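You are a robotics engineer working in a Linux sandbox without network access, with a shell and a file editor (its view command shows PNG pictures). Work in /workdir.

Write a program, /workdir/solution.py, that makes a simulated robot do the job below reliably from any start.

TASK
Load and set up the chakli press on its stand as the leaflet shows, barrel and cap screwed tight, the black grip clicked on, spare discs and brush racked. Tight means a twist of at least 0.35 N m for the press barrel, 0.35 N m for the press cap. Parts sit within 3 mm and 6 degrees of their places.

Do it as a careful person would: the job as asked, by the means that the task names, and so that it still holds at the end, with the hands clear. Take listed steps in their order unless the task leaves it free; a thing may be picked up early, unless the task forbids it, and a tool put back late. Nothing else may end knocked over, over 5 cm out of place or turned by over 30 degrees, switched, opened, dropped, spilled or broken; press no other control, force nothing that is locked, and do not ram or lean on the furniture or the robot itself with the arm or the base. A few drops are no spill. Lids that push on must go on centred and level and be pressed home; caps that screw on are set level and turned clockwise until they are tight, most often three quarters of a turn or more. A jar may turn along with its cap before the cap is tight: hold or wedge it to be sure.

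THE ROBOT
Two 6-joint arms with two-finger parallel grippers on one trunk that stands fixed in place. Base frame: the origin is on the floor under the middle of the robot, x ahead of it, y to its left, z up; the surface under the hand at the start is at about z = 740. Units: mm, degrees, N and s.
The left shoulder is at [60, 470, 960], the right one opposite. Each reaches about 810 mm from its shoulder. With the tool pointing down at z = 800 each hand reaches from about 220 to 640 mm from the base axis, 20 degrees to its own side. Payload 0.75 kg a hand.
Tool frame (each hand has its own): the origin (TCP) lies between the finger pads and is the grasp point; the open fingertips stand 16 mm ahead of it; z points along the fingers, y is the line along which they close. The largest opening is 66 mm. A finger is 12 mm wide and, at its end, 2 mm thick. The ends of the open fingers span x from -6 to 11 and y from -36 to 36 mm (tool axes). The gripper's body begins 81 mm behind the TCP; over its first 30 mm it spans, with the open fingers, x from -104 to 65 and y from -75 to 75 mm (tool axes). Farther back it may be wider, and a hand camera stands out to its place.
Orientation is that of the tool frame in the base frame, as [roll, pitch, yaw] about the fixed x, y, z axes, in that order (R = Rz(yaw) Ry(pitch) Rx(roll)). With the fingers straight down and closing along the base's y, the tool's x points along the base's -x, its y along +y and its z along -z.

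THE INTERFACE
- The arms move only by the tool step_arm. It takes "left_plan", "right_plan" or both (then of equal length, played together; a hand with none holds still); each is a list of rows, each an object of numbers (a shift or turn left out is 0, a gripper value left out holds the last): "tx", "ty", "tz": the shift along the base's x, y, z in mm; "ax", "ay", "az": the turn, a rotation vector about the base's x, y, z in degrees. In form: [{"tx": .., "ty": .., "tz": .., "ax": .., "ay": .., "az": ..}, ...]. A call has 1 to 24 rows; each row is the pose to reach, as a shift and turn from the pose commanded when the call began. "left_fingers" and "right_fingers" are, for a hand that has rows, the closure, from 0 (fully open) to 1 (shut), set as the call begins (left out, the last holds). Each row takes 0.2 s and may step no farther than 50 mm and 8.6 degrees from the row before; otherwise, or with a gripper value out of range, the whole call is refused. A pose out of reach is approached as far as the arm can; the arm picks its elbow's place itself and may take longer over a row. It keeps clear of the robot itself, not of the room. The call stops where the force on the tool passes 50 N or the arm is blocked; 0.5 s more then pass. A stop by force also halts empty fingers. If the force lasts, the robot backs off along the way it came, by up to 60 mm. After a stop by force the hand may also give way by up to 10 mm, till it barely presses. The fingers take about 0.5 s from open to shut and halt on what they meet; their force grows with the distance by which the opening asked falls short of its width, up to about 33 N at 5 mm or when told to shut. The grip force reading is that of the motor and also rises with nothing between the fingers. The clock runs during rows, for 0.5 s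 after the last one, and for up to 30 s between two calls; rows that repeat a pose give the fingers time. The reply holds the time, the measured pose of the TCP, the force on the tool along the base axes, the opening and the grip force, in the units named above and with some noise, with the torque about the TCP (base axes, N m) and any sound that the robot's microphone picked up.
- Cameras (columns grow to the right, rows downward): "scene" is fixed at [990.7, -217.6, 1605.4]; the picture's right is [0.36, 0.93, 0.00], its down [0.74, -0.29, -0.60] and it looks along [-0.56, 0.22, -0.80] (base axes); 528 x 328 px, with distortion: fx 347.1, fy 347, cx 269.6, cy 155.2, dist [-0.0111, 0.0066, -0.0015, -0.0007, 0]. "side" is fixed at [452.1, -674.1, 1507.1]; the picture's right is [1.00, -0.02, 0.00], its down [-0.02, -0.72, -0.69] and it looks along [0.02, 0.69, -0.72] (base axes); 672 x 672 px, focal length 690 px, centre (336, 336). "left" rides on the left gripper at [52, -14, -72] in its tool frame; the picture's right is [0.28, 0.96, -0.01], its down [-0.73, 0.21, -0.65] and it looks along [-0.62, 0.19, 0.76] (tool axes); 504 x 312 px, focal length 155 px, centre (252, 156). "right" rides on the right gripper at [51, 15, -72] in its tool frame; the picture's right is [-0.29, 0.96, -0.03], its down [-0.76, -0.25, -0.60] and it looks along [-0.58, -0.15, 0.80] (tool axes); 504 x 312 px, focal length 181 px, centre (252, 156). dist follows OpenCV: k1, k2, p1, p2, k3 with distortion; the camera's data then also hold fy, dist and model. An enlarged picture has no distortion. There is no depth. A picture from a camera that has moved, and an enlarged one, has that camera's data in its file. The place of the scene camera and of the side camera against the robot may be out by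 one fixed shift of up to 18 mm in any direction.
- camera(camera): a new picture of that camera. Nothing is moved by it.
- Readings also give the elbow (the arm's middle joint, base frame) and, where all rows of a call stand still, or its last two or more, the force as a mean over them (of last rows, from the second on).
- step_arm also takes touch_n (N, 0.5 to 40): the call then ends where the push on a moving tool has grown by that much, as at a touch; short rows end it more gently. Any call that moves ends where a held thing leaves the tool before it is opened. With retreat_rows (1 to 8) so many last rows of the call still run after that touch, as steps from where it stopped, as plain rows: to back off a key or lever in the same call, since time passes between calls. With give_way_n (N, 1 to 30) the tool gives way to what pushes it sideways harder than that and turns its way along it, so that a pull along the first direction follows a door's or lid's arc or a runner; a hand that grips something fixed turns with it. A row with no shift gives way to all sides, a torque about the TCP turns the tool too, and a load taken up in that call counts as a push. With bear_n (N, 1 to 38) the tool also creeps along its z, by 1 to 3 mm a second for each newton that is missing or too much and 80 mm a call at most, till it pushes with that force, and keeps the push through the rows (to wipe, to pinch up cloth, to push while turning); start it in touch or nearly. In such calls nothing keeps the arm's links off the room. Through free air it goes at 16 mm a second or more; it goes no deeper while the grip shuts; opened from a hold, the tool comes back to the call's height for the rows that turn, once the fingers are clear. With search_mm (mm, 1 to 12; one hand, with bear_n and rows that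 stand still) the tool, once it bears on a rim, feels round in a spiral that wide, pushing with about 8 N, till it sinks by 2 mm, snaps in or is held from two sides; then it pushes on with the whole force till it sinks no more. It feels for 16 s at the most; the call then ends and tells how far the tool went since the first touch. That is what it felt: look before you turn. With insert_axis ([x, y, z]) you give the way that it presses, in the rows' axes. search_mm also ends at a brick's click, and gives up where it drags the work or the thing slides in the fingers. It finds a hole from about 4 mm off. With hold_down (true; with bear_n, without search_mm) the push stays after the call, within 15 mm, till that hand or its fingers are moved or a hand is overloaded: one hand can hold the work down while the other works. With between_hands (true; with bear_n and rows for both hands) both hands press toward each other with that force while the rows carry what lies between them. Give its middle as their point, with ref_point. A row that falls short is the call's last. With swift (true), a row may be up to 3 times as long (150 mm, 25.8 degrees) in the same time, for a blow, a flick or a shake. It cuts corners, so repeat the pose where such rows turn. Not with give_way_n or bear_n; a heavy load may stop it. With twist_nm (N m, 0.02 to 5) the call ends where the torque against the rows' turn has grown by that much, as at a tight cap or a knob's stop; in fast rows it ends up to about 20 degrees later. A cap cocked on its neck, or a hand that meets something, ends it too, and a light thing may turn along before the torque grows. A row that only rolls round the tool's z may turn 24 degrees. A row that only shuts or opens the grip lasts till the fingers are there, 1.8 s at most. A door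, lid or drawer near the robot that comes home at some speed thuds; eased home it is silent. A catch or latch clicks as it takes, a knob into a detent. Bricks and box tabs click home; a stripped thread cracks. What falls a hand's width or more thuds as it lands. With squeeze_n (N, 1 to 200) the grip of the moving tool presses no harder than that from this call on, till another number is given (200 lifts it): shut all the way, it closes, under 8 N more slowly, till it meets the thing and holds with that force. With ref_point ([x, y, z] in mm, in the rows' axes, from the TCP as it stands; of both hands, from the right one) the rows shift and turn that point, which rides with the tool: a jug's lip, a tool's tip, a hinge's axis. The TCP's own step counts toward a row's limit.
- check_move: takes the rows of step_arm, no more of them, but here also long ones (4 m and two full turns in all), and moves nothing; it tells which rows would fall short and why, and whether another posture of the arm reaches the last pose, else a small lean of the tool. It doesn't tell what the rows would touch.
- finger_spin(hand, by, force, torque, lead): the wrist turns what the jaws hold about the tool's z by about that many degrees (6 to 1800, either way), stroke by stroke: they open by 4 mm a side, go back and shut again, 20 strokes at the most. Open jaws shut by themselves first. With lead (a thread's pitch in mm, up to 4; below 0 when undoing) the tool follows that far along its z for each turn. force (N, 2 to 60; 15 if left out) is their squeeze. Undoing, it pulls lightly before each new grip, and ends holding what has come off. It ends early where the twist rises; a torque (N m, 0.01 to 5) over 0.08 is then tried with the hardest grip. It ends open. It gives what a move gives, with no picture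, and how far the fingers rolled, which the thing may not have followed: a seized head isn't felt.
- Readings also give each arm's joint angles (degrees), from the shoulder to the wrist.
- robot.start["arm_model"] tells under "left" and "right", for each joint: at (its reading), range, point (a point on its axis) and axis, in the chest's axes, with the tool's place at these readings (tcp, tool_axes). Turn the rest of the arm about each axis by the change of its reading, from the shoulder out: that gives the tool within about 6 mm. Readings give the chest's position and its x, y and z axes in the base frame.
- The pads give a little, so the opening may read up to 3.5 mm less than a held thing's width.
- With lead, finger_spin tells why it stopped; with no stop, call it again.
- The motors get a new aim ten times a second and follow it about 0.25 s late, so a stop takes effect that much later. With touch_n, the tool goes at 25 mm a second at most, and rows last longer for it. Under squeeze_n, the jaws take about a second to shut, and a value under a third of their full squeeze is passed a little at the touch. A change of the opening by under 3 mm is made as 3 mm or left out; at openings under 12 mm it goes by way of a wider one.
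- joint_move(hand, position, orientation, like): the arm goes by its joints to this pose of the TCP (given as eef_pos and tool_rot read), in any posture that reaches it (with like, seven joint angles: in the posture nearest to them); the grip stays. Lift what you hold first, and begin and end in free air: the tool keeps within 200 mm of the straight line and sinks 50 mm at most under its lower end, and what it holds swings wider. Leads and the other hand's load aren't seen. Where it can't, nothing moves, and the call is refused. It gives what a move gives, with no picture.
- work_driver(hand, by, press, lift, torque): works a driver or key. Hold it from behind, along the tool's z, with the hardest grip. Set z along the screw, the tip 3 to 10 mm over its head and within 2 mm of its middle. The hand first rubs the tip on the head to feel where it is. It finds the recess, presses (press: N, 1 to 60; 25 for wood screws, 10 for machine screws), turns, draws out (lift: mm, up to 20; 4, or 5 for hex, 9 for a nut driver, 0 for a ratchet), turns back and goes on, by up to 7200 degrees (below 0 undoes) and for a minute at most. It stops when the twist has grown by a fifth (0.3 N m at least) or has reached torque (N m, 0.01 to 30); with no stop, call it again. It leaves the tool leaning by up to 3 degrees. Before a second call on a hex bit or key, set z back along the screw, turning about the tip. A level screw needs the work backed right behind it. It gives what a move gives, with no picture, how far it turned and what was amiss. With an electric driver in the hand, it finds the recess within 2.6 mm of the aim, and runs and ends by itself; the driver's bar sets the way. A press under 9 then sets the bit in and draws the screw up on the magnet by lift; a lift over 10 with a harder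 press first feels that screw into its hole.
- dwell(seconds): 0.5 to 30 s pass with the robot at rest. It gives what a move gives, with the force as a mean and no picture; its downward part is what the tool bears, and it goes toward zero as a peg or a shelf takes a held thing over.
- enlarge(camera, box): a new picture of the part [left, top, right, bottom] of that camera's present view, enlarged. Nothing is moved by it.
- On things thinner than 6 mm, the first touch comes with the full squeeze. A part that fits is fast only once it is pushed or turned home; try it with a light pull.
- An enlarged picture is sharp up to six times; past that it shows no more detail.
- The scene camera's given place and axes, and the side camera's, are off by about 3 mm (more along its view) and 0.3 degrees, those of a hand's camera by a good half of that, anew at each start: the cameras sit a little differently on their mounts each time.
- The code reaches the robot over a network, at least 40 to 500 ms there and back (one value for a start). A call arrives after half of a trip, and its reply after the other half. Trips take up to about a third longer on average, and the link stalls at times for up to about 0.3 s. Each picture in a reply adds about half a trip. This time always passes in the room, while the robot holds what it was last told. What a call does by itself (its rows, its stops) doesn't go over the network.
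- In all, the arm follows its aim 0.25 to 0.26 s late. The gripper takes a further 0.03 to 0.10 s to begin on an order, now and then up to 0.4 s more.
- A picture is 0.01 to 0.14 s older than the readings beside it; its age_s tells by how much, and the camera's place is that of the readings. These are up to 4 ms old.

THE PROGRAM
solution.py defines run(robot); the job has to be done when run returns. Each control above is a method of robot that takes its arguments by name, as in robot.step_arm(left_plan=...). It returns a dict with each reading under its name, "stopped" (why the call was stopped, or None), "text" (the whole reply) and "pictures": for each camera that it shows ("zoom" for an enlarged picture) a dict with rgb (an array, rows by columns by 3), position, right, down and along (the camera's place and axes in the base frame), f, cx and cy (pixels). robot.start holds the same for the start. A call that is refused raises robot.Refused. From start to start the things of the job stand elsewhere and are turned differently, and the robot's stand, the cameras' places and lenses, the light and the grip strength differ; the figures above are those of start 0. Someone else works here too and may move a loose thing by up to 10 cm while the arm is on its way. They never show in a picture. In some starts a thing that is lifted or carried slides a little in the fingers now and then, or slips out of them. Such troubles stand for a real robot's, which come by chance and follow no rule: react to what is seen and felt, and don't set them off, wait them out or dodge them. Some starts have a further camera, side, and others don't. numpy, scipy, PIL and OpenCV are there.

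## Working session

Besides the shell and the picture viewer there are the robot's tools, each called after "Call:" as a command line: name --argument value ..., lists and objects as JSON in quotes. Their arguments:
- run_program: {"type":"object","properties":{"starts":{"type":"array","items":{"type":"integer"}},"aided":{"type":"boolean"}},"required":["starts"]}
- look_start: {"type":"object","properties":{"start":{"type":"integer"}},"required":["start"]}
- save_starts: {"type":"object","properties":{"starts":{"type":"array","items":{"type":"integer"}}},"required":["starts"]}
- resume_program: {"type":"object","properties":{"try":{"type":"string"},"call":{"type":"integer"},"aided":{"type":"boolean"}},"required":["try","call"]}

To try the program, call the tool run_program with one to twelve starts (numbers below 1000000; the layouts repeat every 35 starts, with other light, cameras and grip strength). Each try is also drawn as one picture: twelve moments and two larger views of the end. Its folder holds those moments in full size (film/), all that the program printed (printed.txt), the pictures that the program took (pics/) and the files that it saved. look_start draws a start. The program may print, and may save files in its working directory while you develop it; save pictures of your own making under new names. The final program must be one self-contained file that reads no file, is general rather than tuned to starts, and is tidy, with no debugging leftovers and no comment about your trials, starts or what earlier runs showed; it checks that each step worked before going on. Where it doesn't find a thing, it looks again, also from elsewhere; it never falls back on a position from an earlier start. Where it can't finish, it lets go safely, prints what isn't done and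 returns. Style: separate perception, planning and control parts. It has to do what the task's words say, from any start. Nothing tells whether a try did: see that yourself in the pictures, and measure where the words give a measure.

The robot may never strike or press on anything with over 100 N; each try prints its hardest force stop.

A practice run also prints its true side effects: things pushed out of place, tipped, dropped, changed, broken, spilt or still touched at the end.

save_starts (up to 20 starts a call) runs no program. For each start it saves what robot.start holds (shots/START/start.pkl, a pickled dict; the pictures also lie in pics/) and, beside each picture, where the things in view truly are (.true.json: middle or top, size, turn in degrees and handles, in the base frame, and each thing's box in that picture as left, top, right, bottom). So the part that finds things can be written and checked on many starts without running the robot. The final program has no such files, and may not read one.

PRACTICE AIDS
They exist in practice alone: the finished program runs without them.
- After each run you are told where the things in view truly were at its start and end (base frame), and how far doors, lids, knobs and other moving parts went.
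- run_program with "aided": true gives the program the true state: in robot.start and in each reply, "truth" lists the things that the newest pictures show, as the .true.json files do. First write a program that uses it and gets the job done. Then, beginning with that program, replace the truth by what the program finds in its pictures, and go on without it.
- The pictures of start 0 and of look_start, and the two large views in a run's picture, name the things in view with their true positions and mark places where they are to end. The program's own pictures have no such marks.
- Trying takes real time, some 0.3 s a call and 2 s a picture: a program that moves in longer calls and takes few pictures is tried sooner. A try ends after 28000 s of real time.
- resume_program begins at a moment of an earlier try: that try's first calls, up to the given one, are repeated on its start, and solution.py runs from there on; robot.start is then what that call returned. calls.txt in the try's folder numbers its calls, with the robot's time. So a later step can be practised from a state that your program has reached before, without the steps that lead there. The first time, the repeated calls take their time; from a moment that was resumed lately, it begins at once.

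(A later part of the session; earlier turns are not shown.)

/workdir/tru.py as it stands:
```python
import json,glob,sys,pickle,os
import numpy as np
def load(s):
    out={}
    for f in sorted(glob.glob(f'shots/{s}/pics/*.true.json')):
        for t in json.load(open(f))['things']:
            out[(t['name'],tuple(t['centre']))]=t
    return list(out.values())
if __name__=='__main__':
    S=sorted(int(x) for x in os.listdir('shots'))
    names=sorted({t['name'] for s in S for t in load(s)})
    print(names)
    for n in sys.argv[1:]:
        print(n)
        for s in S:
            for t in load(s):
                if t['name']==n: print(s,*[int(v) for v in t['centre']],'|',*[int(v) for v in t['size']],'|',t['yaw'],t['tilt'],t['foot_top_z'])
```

View /workdir/v/side1.jpg

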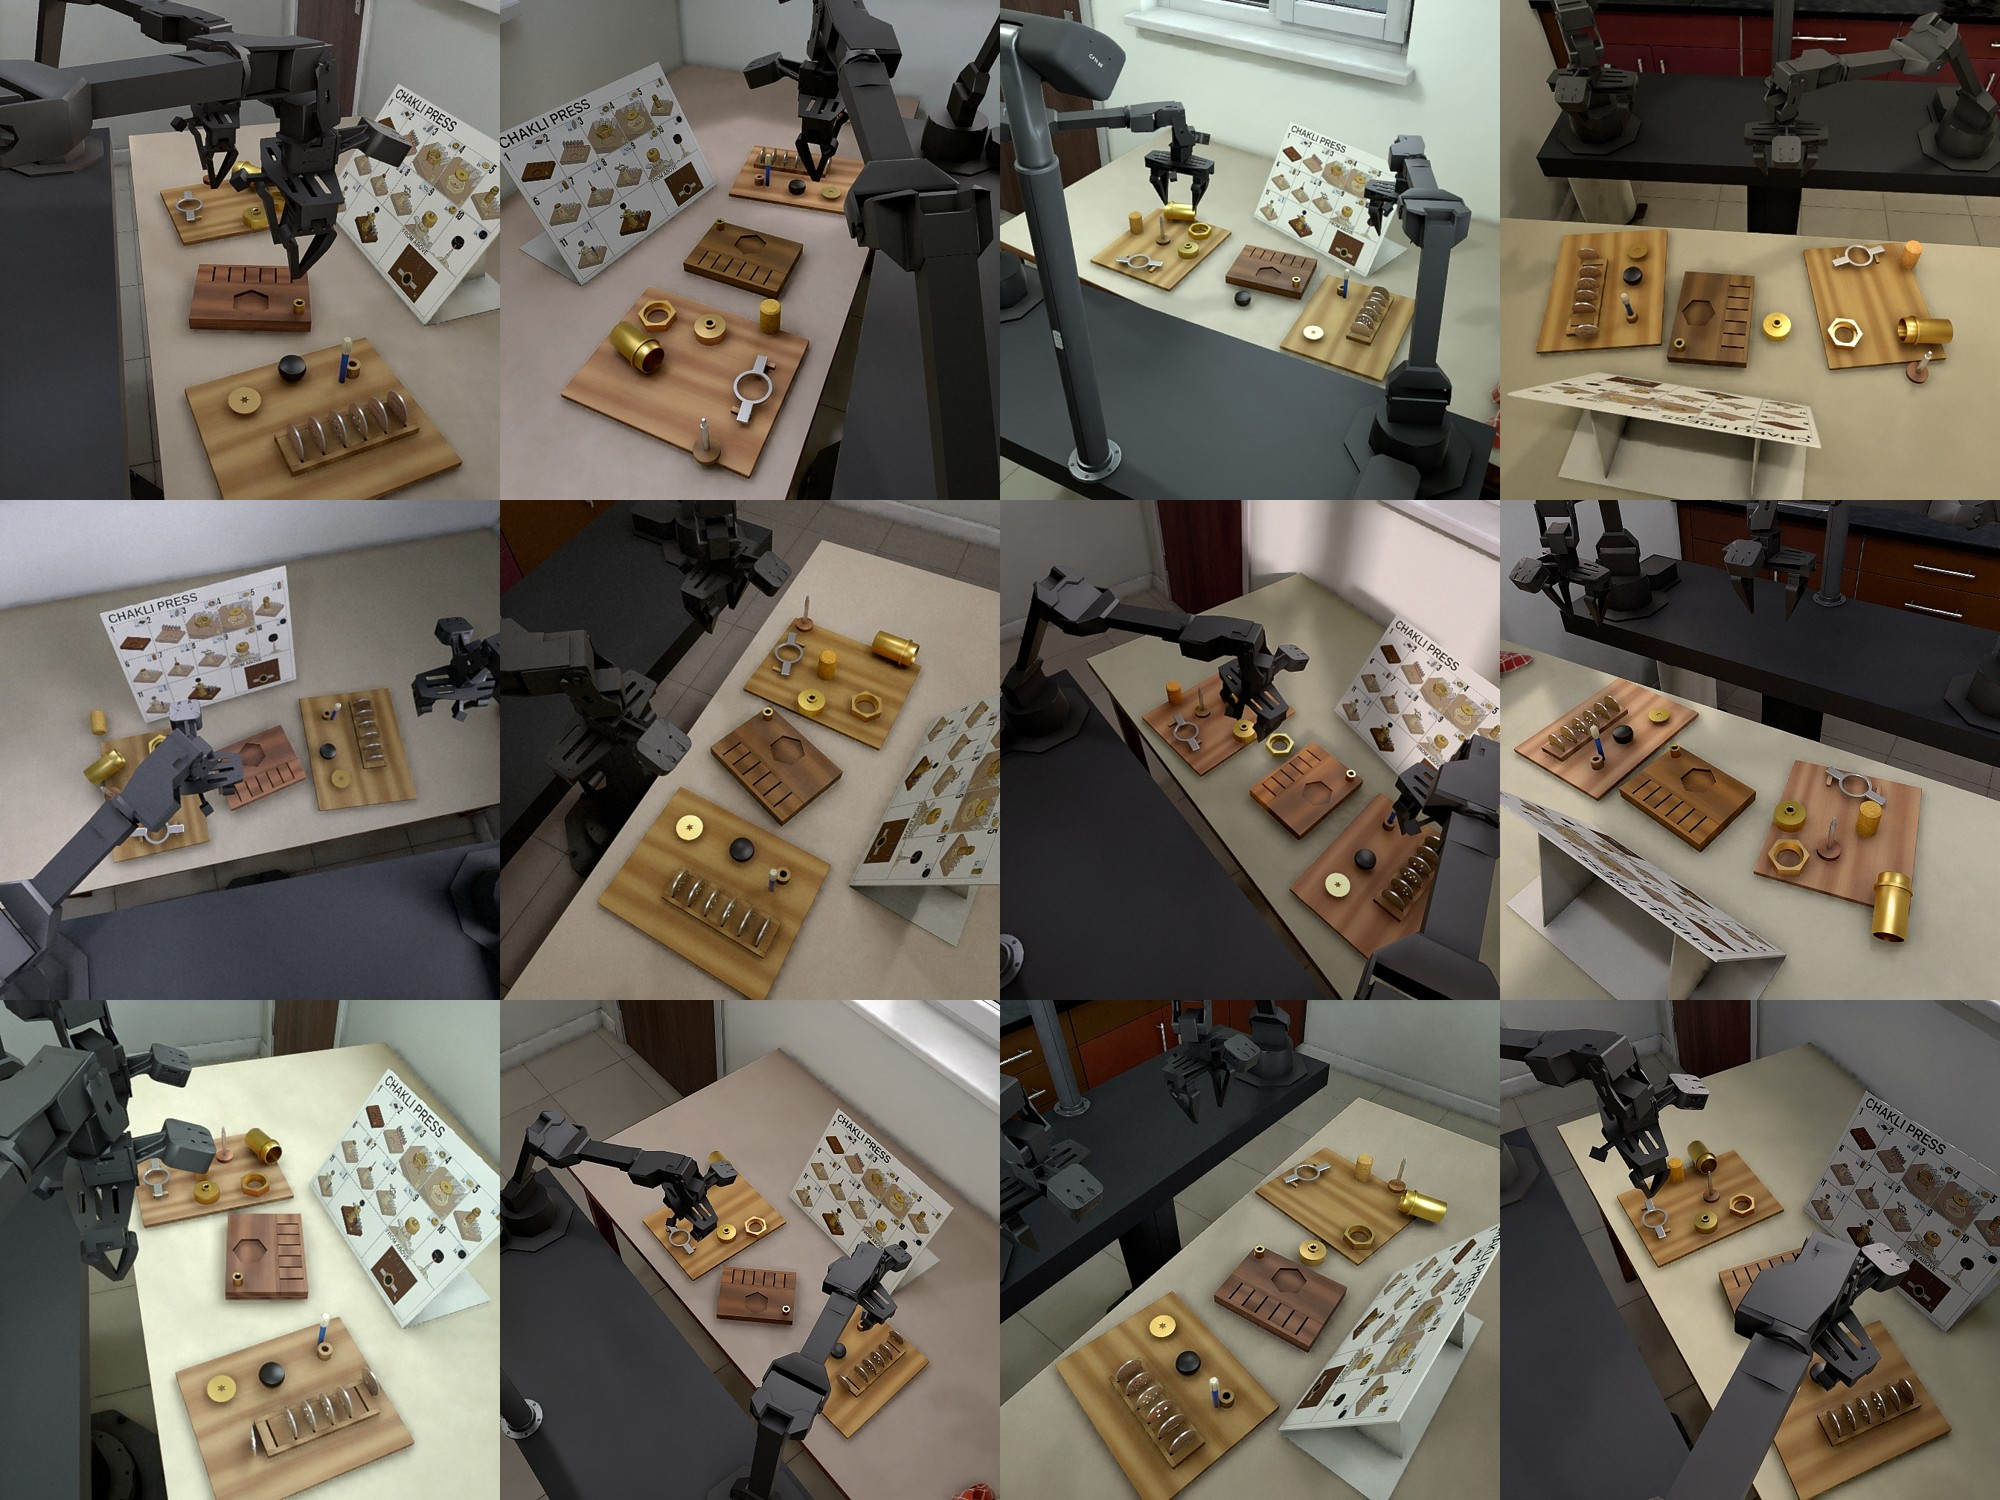

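```bash
cd /workdir; ls runs/003_start0 runs/003_start0/*; cat runs/003_start0/calls.txt; cat > mont.py <<'E'
import sys
from PIL import Image, ImageDraw
# usage: mont.py out cols scale files...
out=sys.argv[1]; cols=int(sys.argv[2]); sc=float(sys.argv[3]); fs=sys.argv[4:]
ims=[Image.open(f).convert('RGB') for f in fs]
ims=[i.resize((int(i.width*sc),int(i.height*sc)),Image.LANCZOS) for i in ims]
w=max(i.width for i in ims);h=max(i.height for i in ims)
M=Image.new('RGB',(w*cols,h*((len(ims)+cols-1)//cols)))
for k,i in enumerate(ims):
    ImageDraw.Draw(i).text((2,2),fs[k].split('/')[-1],fill=(255,0,255))
    M.paste(i,(w*(k%cols),h*(k//cols)))
M.save(out,quality=92)
E

```

```text
runs/003_start0/calls.txt
runs/003_start0/film.png
runs/003_start0/printed.txt
runs/003_start0/solution.py

runs/003_start0:
calls.txt
film
film.png
pics
printed.txt
solution.py

runs/003_start0/film:
00_0s.png
01_0s.png
02_0s.png
03_0s.png
04_0s.png
05_0s.png
06_1s.png
07_1s.png
08_1s.png
09_1s.png
10_1s.png
11_1s.png

runs/003_start0/pics:
000_left.json
000_left.png
000_right.json
000_right.png
000_scene.json
000_scene.png
000_side.json
000_side.png
001_zoom.json
001_zoom.png
002_zoom.json
002_zoom.png
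003_zoom.json
003_zoom.png
004_zoom.json
004_zoom.png
005_zoom.json
005_zoom.png
006_zoom.json
006_zoom.png
007_zoom.json
007_zoom.png
008_zoom.json
008_zoom.png
1 0.1 s enlarge
2 0.2 s enlarge
3 0.2 s enlarge
4 0.3 s enlarge
5 0.4 s enlarge
6 0.5 s enlarge
7 0.6 s enlarge
8 0.7 s enlarge
```

View /workdir/shots/17/pics/000_side.png

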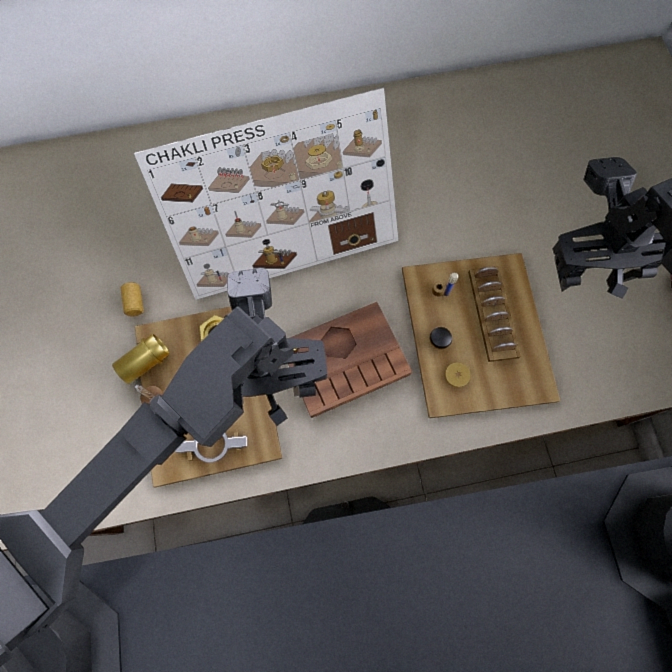

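```bash
cd /workdir; cat > solution.py <<'E'
import numpy as np
def proj(c,p):
    d=np.array(p)-c['position']; z=d@c['along']
    return np.array([c['cx']+c['f']*(d@c['right'])/z,c['cy']+c['f']*(d@c['down'])/z]),z
def run(robot):
    r=robot.step_arm(left_plan=[{'ty':45*(i+1),'tz':8*(i+1),'tx':-2*(i+1)} for i in range(14)])
    print(r['text'])
    for b in ([140,150,252,262],[240,110,352,222],[300,100,412,212],[165,190,277,302],[240,170,352,282],[300,160,412,272]):
        r=robot.enlarge(camera='side', box=b)
    r=robot.camera(camera='side')
    c=r['pictures']['side']
    done=set()
    for t in r['truth']:
        if t['name'] in done: continue
        done.add(t['name'])
        u,z=proj(c,t['centre']); h=max(40,max(t['size'])*.65*c['f']/z)
        robot.enlarge(camera='side', box=[int(u[0]-h),int(u[1]-h),int(u[0]+h),int(u[1]+h)])
E
```

```text
(no output)
```

Call:
run_program --starts '[17]' --aided true

```text
start 17: the program ran to its end; ended at 9 s after 19 calls; force stops 0; side effects: none; picture: runs/004_start17/film.png
truly, at the start (base frame, mm): press stand middle [448.0, -31.0, 766.0], turned 104.0 degrees; steel press disc middle [412.0, -315.0, 778.0], turned 87.0 degrees; steel press disc middle [442.0, -317.0, 778.0], turned 87.0 degrees; steel press disc middle [472.0, -318.0, 778.0], turned 87.0 degrees; steel press disc middle [502.0, -320.0, 778.0], turned 87.0 degrees; steel press disc middle [531.0, -321.0, 778.0], turned 87.0 degrees; steel press disc middle [561.0, -322.0, 778.0], turned 87.0 degrees; six sided press ring middle [534.0, 193.0, 765.0], turned 89.0 degrees; brass star disc middle [381.0, -225.0, 766.0], turned 116.0 degrees; dough roll middle [632.0, 345.0, 761.0], turned 94.0 degrees; press plunger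 middle [436.0, 320.0, 800.0], turned 110.0 degrees; steel wing grip middle [334.0, 224.0, 768.0], turned 85.0 degrees; blue disc brush middle [541.0, -243.0, 798.0], turned -96.0 degrees; press barrel middle [504.0, 329.0, 781.0], turned 119.0 degrees; press cap middle [450.0, 151.0, 770.0], turned 45.0 degrees; black palm grip middle [453.0, -210.0, 769.0], turned 25.0 degrees
truly, at the end (base frame, mm): press stand middle [448.0, -31.0, 766.0], turned 104.0 degrees; steel press disc middle [412.0, -315.0, 778.0], turned 87.0 degrees; steel press disc middle [442.0, -317.0, 778.0], turned 87.0 degrees; steel press disc middle [472.0, -318.0, 778.0], turned 87.0 degrees; steel press disc middle [502.0, -320.0, 778.0], turned 87.0 degrees; steel press disc middle [531.0, -321.0, 778.0], turned 87.0 degrees; steel press disc middle [561.0, -322.0, 778.0], turned 87.0 degrees; six sided press ring middle [534.0, 193.0, 765.0], turned 89.0 degrees; brass star disc middle [381.0, -225.0, 766.0], turned 116.0 degrees; dough roll middle [632.0, 345.0, 761.0], turned 94.0 degrees; press plunger middle [436.0, 320.0, 800.0], turned 110.0 degrees; steel wing grip middle [334.0, 224.0, 768.0], turned 85.0 degrees; blue disc brush middle [541.0, -243.0, 798.0], turned -96.0 degrees; press barrel middle [504.0, 329.0, 781.0], turned 119.0 degrees; press cap middle [450.0, 151.0, 770.0], turned 45.0 degrees; black palm grip middle [453.0, -210.0, 769.0], turned 25.0 degrees
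clock: 3.5
left_eef_pos: [311.9, 714.1, 1150.2]
left_tool_rot: [-179.0, -0.4, 179.9]
left_ft_force: [-4.2, -5.2, -5.3]
left_ft_torque: [0.05, -0.16, -0.03]
left_finger_gap: 65.9
left_grasp_force: 0.0
left_joint angles: [-44.3, 1.8, 0.0, 70.4, 0.4, 108.8, -44.3]
left_elbow: [109.0, 518.0, 1258.0]
right_eef_pos: [427.1, -369.5, 1022.5]
right_tool_rot: [-179.7, -0.8, -179.9]
right_ft_force: [1.2, 0.0, 1.4]
right_ft_torque: [-0.05, 0.15, -0.02]
right_finger_gap: 65.9
right_grasp_force: 0.1
right_joint angles: [15.4, 5.0, 0.0, 91.0, -0.1, 84.9, 15.3]
right_elbow: [142.0, -447.0, 1254.0]
left joints allow a turn about the tool's z of: [130.0, -220.0]
chest position: [-0.2, -0.0, 960.1]
chest axes: [[1.0, 0.0, 0.0], [0.0, 1.0, 0.0], [0.0, 0.0, 1.0]]
```

```bash
cd /workdir; ls runs/004_start17/pics | grep png | tr '\n' ' '; python3 mont.py v/a.jpg 3 1 runs/004_start17/pics/00[2-7]_zoom.png;  python3 mont.py v/b.jpg 4 0.7 runs/004_start17/pics/009_zoom.png runs/004_start17/pics/01?_zoom.png
```

```text
000_left.png 000_right.png 000_scene.png 000_side.png 002_zoom.png 003_zoom.png 004_zoom.png 005_zoom.png 006_zoom.png 007_zoom.png 009_side.png 010_zoom.png 011_zoom.png 012_zoom.png 013_zoom.png 014_zoom.png 015_zoom.png 016_zoom.png 017_zoom.png 018_zoom.png 019_zoom.png 020_zoom.png Traceback (most recent call last):
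  File "/workdir/mont.py", line 5, in <module>
    ims=[Image.open(f).convert('RGB') for f in fs]
         ~~~~~~~~~~^^^
    fp = builtins.open(filename, "rb")
FileNotFoundError: [Errno 2] No such file or directory: 'runs/004_start17/pics/009_zoom.png'
```

View /workdir/v/a.jpg

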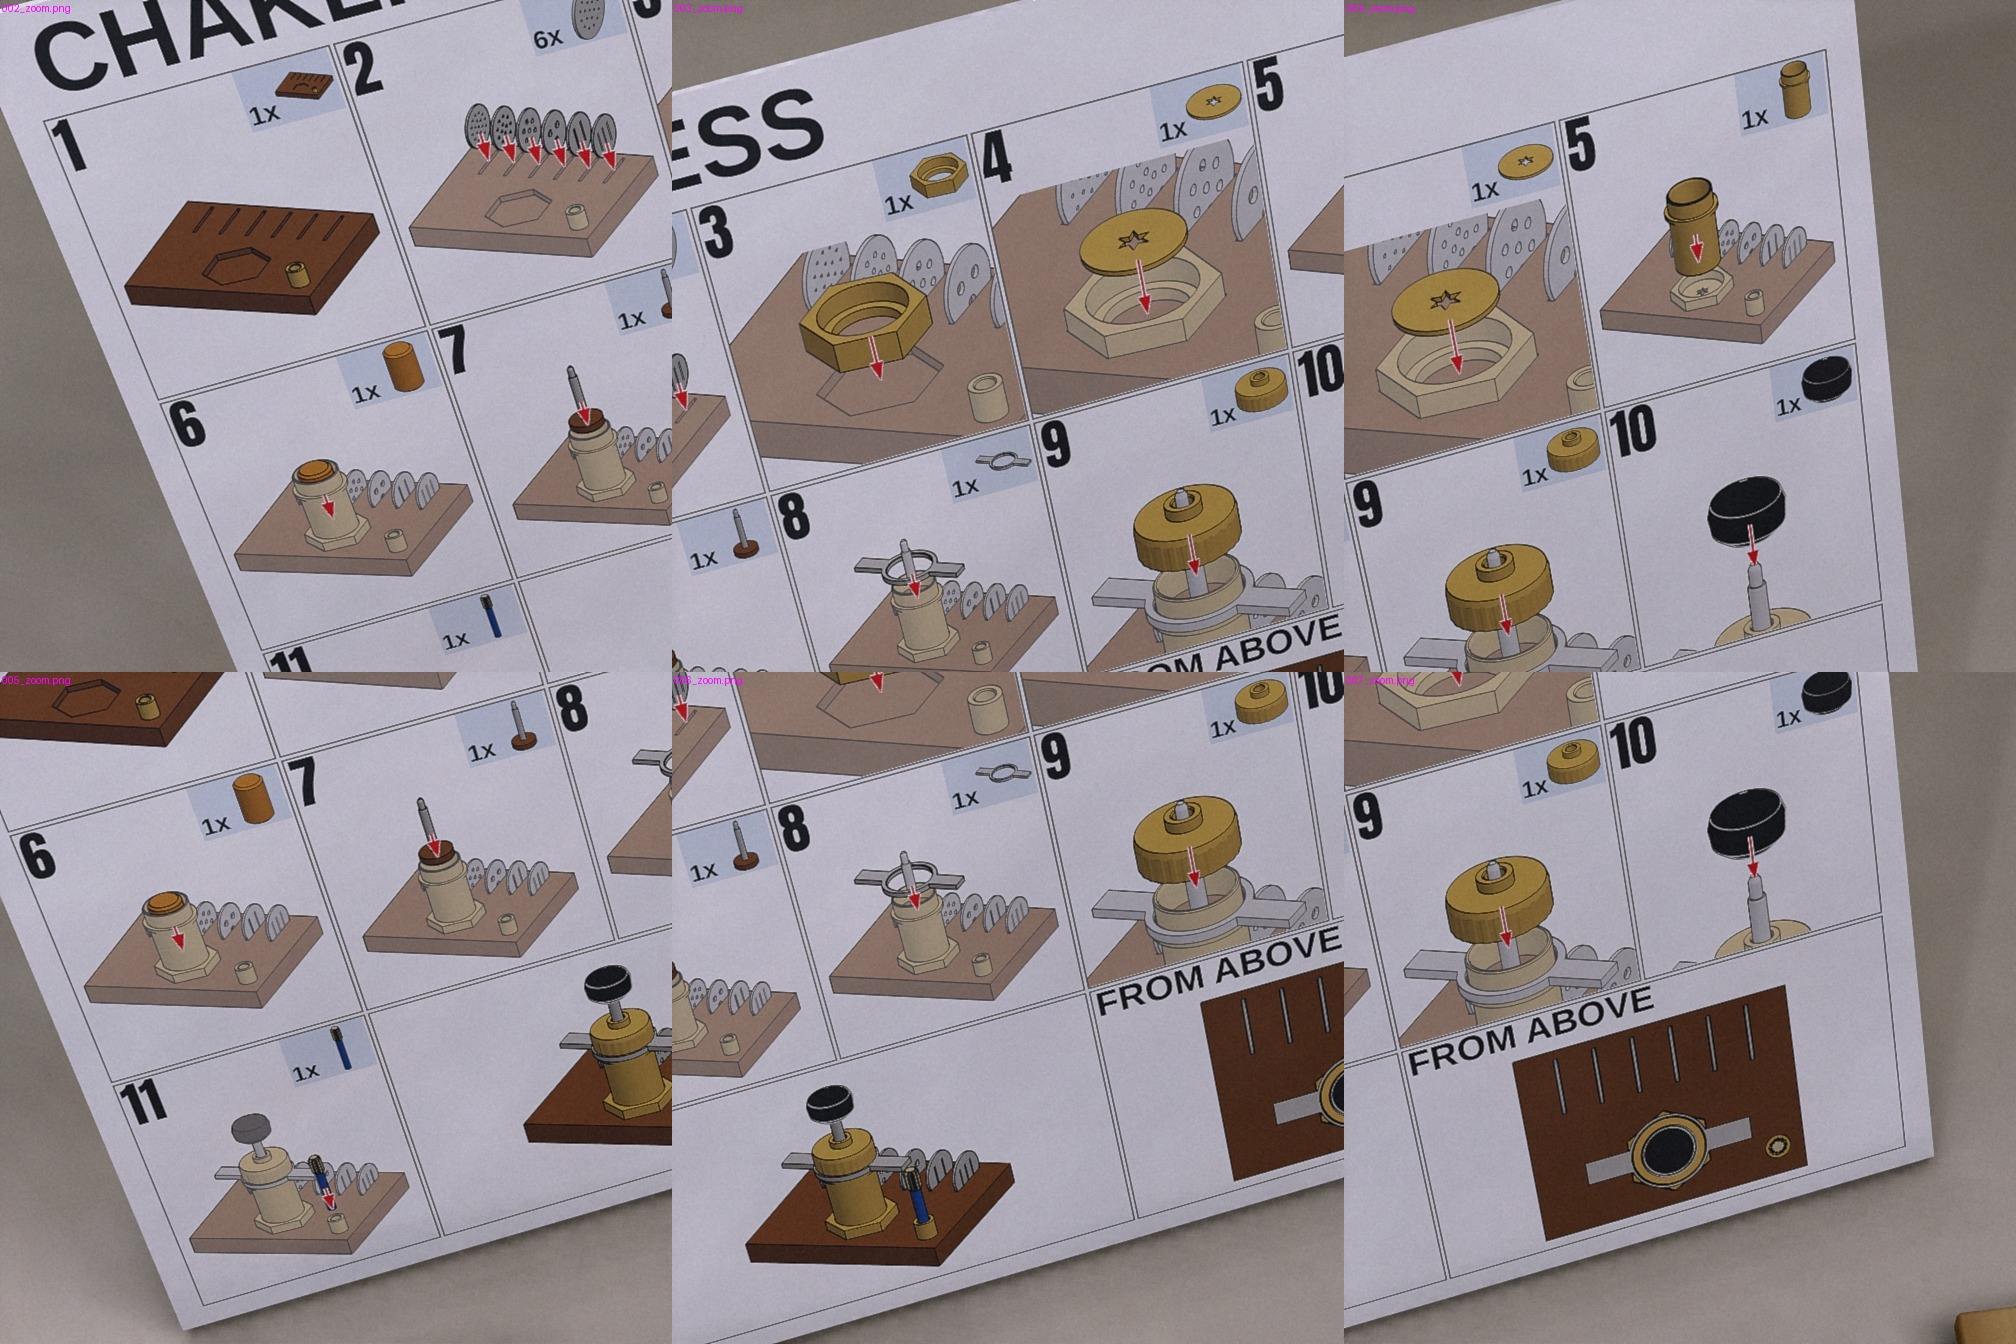

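View /workdir/v/b.jpg

```text
The path /workdir/v/b.jpg does not exist. Please provide a valid path.
```

```bash
cd /workdir; python3 mont.py v/b.jpg 4 0.74 runs/004_start17/pics/0[12]?_zoom.png; python3 tru.py 'six sided press ring' 'dough roll' 'press plunger' 'press cap' 'steel wing grip' | awk '$1!=35 && $1!=36 && $1!=37 && $1!=38' | sed 's/\.0//g'
```

```text
['black palm grip', 'blue disc brush', 'brass star disc', 'dough roll', 'press barrel', 'press cap', 'press plunger', 'press stand', 'six sided press ring', 'steel press disc', 'steel wing grip']
six sided press ring
0 536 157 760 | 59 68 18 | 96 0 [751, 770]
1 510 106 762 | 60 70 19 | 100 14 [744, 779]
2 534 209 771 | 57 66 18 | 0 0 [762, 780]
3 554 180 758 | 58 67 18 | -170 0 [749, 767]
4 521 173 770 | 56 64 17 | 18 0 [761, 779]
5 535 309 767 | 58 67 18 | -149 0 [758, 776]
6 521 161 767 | 59 68 18 | 144 0 [758, 776]
7 536 89 767 | 56 64 17 | -61 0 [759, 776]
8 545 168 757 | 60 70 19 | 145 0 [748, 766]
9 544 168 757 | 59 68 18 | 167 0 [748, 766]
10 496 260 764 | 56 64 17 | -92 0 [756, 773]
11 502 93 770 | 56 65 18 | -89 0 [762, 779]
12 515 289 763 | 56 64 17 | -69 0 [754, 772]
13 516 109 754 | 56 65 17 | -130 0 [745, 762]
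14 575 251 770 | 57 66 18 | -23 0 [761, 779]
15 583 154 754 | 60 70 19 | -3 0 [744, 763]
17 534 193 765 | 58 66 18 | 89 0 [756, 774]
18 582 254 768 | 60 70 19 | -97 0 [758, 777]
19 490 113 756 | 60 70 19 | 175 0 [747, 765]
20 548 229 759 | 60 69 19 | -94 0 [750, 769]
21 519 302 768 | 56 64 17 | 57 0 [760, 777]
22 537 141 754 | 55 63 17 | -149 0 [746, 763]
23 566 129 767 | 59 68 18 | 71 0 [758, 776]
24 522 180 762 | 55 63 17 | 31 0 [753, 770]
25 608 156 754 | 59 68 18 | 104 0 [745, 763]
26 505 178 756 | 59 68 18 | -21 0 [747, 765]
27 513 197 756 | 55 63 17 | -5 0 [748, 765]
28 541 122 765 | 56 65 17 | 143 0 [757, 774]
29 546 175 764 | 55 63 17 | -47 0 [756, 773]
30 520 267 761 | 54 62 17 | -40 0 [753, 769]
31 516 102 759 | 60 70 19 | -133 0 [750, 768]
32 539 158 757 | 61 71 19 | -15 0 [747, 766]
33 544 175 760 | 58 68 18 | 4 0 [751, 769]
34 574 155 769 | 60 69 19 | -166 0 [760, 779]
dough roll
0 409 297 781 | 36 36 59 | 97 0 [751, 810]
1 460 347 787 | 37 37 60 | 76 0 [757, 817]
2 452 305 791 | 35 35 57 | -38 0 [762, 819]
3 415 273 778 | 36 36 58 | 51 0 [749, 808]
4 586 341 789 | 35 35 56 | -60 0 [761, 817]
5 306 470 787 | 36 36 58 | -58 0 [758, 816]
6 335 320 787 | 36 36 59 | -152 0 [758, 817]
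7 327 289 787 | 34 34 56 | 171 0 [759, 814]
8 358 338 778 | 37 37 60 | -106 0 [748, 808]
9 433 315 777 | 37 37 59 | -120 0 [748, 807]
10 335 225 783 | 35 35 56 | -31 0 [756, 811]
11 283 75 790 | 35 35 56 | 146 0 [761, 818]
12 576 410 770 | 35 35 56 | -17 0 [742, 798]
13 326 71 773 | 35 35 56 | -159 0 [745, 801]
14 506 411 790 | 35 35 57 | -59 0 [761, 818]
15 382 312 774 | 37 37 60 | 62 0 [744, 805]
17 632 345 761 | 36 36 58 | 94 90 [740, 782]
18 470 299 788 | 37 37 60 | -138 0 [758, 819]
19 370 396 788 | 37 37 60 | 147 0 [758, 818]
20 425 324 780 | 37 37 60 | 88 0 [750, 810]
21 415 362 788 | 35 35 56 | -160 0 [760, 815]
22 478 412 751 | 34 34 55 | 176 90 [727, 775]
23 466 309 787 | 37 37 59 | -79 0 [758, 817]
24 437 339 781 | 34 34 55 | 115 0 [753, 808]
25 499 172 774 | 37 37 59 | 97 0 [745, 804]
26 486 237 776 | 37 37 59 | 87 0 [747, 806]
27 391 328 775 | 34 34 55 | 161 0 [748, 802]
28 465 193 785 | 35 35 56 | -87 0 [757, 812]
29 511 360 783 | 34 34 55 | 85 0 [756, 810]
30 566 482 768 | 33 33 54 | -178 0 [741, 795]
31 309 71 780 | 37 37 60 | -135 0 [750, 810]
32 418 318 778 | 38 38 61 | 36 0 [747, 809]
33 278 199 767 | 36 36 58 | -64 0 [738, 796]
34 571 272 790 | 37 37 60 | -41 0 [760, 820]
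press plunger
0 484 222 796 | 40 40 89 | 31 0 [751, 840]
1 492 221 803 | 41 41 91 | -145 0 [757, 848]
2 427 474 761 | 39 39 87 | 55 102 [730, 793]
3 540 246 793 | 40 40 89 | 106 0 [749, 838]
4 595 267 803 | 38 38 84 | 28 0 [761, 846]
5 553 421 802 | 40 40 89 | -126 0 [758, 846]
6 464 294 803 | 40 40 89 | -46 0 [758, 847]
7 471 289 801 | 38 38 84 | -85 0 [759, 843]
8 427 146 793 | 41 41 91 | -111 0 [748, 839]
9 599 276 793 | 40 40 89 | 39 0 [748, 837]
10 342 552 755 | 38 38 85 | 129 102 [724, 785]
11 417 198 804 | 38 38 86 | 27 0 [762, 847]
12 393 421 797 | 38 38 85 | 74 0 [754, 839]
13 349 310 788 | 38 38 85 | -141 0 [745, 830]
14 496 319 804 | 39 39 86 | -118 0 [761, 847]
15 650 292 777 | 41 41 91 | 3 0 [732, 823]
17 436 320 800 | 39 39 87 | 110 0 [756, 843]
18 365 411 804 | 41 41 91 | 107 0 [758, 850]
19 402 318 804 | 41 41 91 | -28 0 [758, 850]
20 500 282 795 | 41 41 91 | 3 0 [750, 841]
21 474 410 802 | 38 38 85 | -87 0 [760, 844]
22 434 249 787 | 37 37 83 | -81 0 [746, 829]
23 549 328 803 | 40 40 90 | 44 0 [758, 848]
24 478 244 795 | 37 37 83 | 50 0 [753, 836]
25 431 280 789 | 40 40 90 | -68 0 [745, 834]
26 333 166 791 | 40 40 90 | -86 0 [747, 836]
27 315 354 789 | 37 37 83 | 18 0 [748, 830]
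28 357 322 787 | 38 38 85 | 17 0 [745, 830]
29 564 256 797 | 37 37 83 | 77 0 [756, 839]
30 474 440 794 | 37 37 82 | -48 0 [753, 835]
31 399 271 795 | 41 41 91 | -149 0 [750, 841]
32 432 382 794 | 42 42 93 | 146 0 [747, 841]
33 540 261 795 | 40 40 89 | 124 0 [751, 839]
34 550 331 806 | 41 41 91 | -65 0 [760, 851]
press cap
0 480 110 765 | 57 57 28 | 47 0 [751, 780]
1 453 152 772 | 58 58 29 | 167 0 [757, 786]
2 420 217 776 | 55 55 28 | 43 0 [762, 790]
3 450 199 763 | 56 56 28 | 68 0 [749, 777]
4 442 208 775 | 54 54 27 | -128 0 [761, 788]
5 445 264 772 | 56 56 28 | 156 0 [758, 786]
6 437 157 772 | 57 57 28 | -143 0 [758, 786]
7 422 130 772 | 54 54 27 | 44 0 [759, 786]
8 467 197 762 | 58 58 29 | -59 0 [748, 777]
9 471 178 762 | 57 57 28 | 63 0 [748, 776]
10 381 261 769 | 54 54 27 | 136 0 [756, 782]
11 428 115 775 | 55 55 27 | -133 0 [762, 789]
12 454 230 768 | 54 54 27 | -150 0 [754, 781]
13 418 111 759 | 54 54 27 | 21 0 [745, 772]
14 482 231 775 | 55 55 27 | 129 0 [761, 789]
15 568 18 746 | 58 58 29 | -82 0 [732, 761]
17 450 151 770 | 56 56 28 | 45 0 [756, 784]
18 479 206 773 | 58 58 29 | -130 0 [758, 787]
19 443 194 773 | 58 58 29 | 47 0 [758, 787]
20 467 194 764 | 58 58 29 | -33 0 [750, 779]
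21 416 297 773 | 54 54 27 | 159 0 [760, 787]
22 462 171 759 | 53 53 26 | 76 0 [746, 772]
23 510 37 760 | 57 57 29 | 94 0 [746, 775]
24 428 177 767 | 53 53 26 | 97 0 [753, 780]
25 524 113 759 | 57 57 28 | -68 0 [745, 773]
26 395 196 761 | 57 57 29 | 78 0 [747, 775]
27 441 163 761 | 53 53 26 | -3 0 [748, 774]
28 442 112 770 | 54 54 27 | 59 0 [757, 784]
29 458 188 769 | 53 53 27 | 2 0 [756, 782]
30 422 257 766 | 52 52 26 | -171 0 [753, 779]
31 423 103 764 | 58 58 29 | 91 0 [750, 779]
32 414 199 762 | 59 59 30 | 98 0 [747, 777]
33 451 236 765 | 56 56 28 | 81 0 [751, 779]
34 488 169 775 | 58 58 29 | -54 0 [760, 789]
steel wing grip
0 357 193 762 | 125 61 6 | -91 0 [759, 765]
1 355 243 768 | 129 62 6 | -77 0 [765, 772]
2 335 267 773 | 122 59 6 | -95 0 [770, 776]
3 346 270 761 | 125 60 6 | 114 0 [758, 764]
4 341 281 772 | 119 58 6 | -77 0 [769, 775]
5 336 375 768 | 125 60 6 | -89 0 [765, 772]
6 352 227 769 | 125 61 6 | -81 0 [766, 772]
7 344 199 770 | 119 57 6 | 71 0 [767, 773]
8 377 237 758 | 129 62 6 | 85 0 [755, 762]
9 339 230 758 | 126 61 6 | -102 0 [755, 762]
10 308 340 767 | 119 58 6 | 92 0 [764, 770]
11 338 190 772 | 121 58 6 | -97 0 [769, 775]
12 327 306 765 | 119 58 6 | 85 0 [763, 768]
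13 317 200 756 | 120 58 6 | 92 0 [753, 759]
14 379 316 772 | 122 59 6 | 106 0 [769, 775]
15 379 199 756 | 129 62 6 | 114 0 [753, 759]
17 334 224 768 | 123 60 6 | 85 0 [765, 770]
18 376 308 769 | 129 62 6 | 109 0 [766, 772]
19 329 280 769 | 129 62 6 | -101 0 [766, 772]
20 342 274 761 | 128 62 6 | 75 0 [758, 764]
21 320 366 771 | 119 58 6 | 89 0 [768, 774]
22 355 235 756 | 117 57 6 | 87 0 [753, 759]
23 361 231 768 | 127 61 6 | 67 0 [765, 771]
24 336 244 764 | 117 57 6 | -98 0 [761, 767]
25 412 163 756 | 126 61 6 | 111 0 [753, 759]
26 322 274 758 | 127 61 6 | 90 0 [755, 761]
27 325 257 758 | 117 56 6 | 76 0 [755, 761]
28 340 184 767 | 120 58 6 | 96 0 [764, 770]
29 392 273 766 | 117 57 6 | -122 0 [763, 769]
30 345 353 763 | 115 56 6 | 115 0 [760, 766]
31 329 185 760 | 129 62 6 | -97 0 [757, 763]
32 335 271 755 | 131 64 6 | 56 4 [747, 764]
33 362 322 762 | 125 60 6 | 72 0 [759, 765]
34 392 257 771 | 128 62 6 | 81 0 [768, 775]
```

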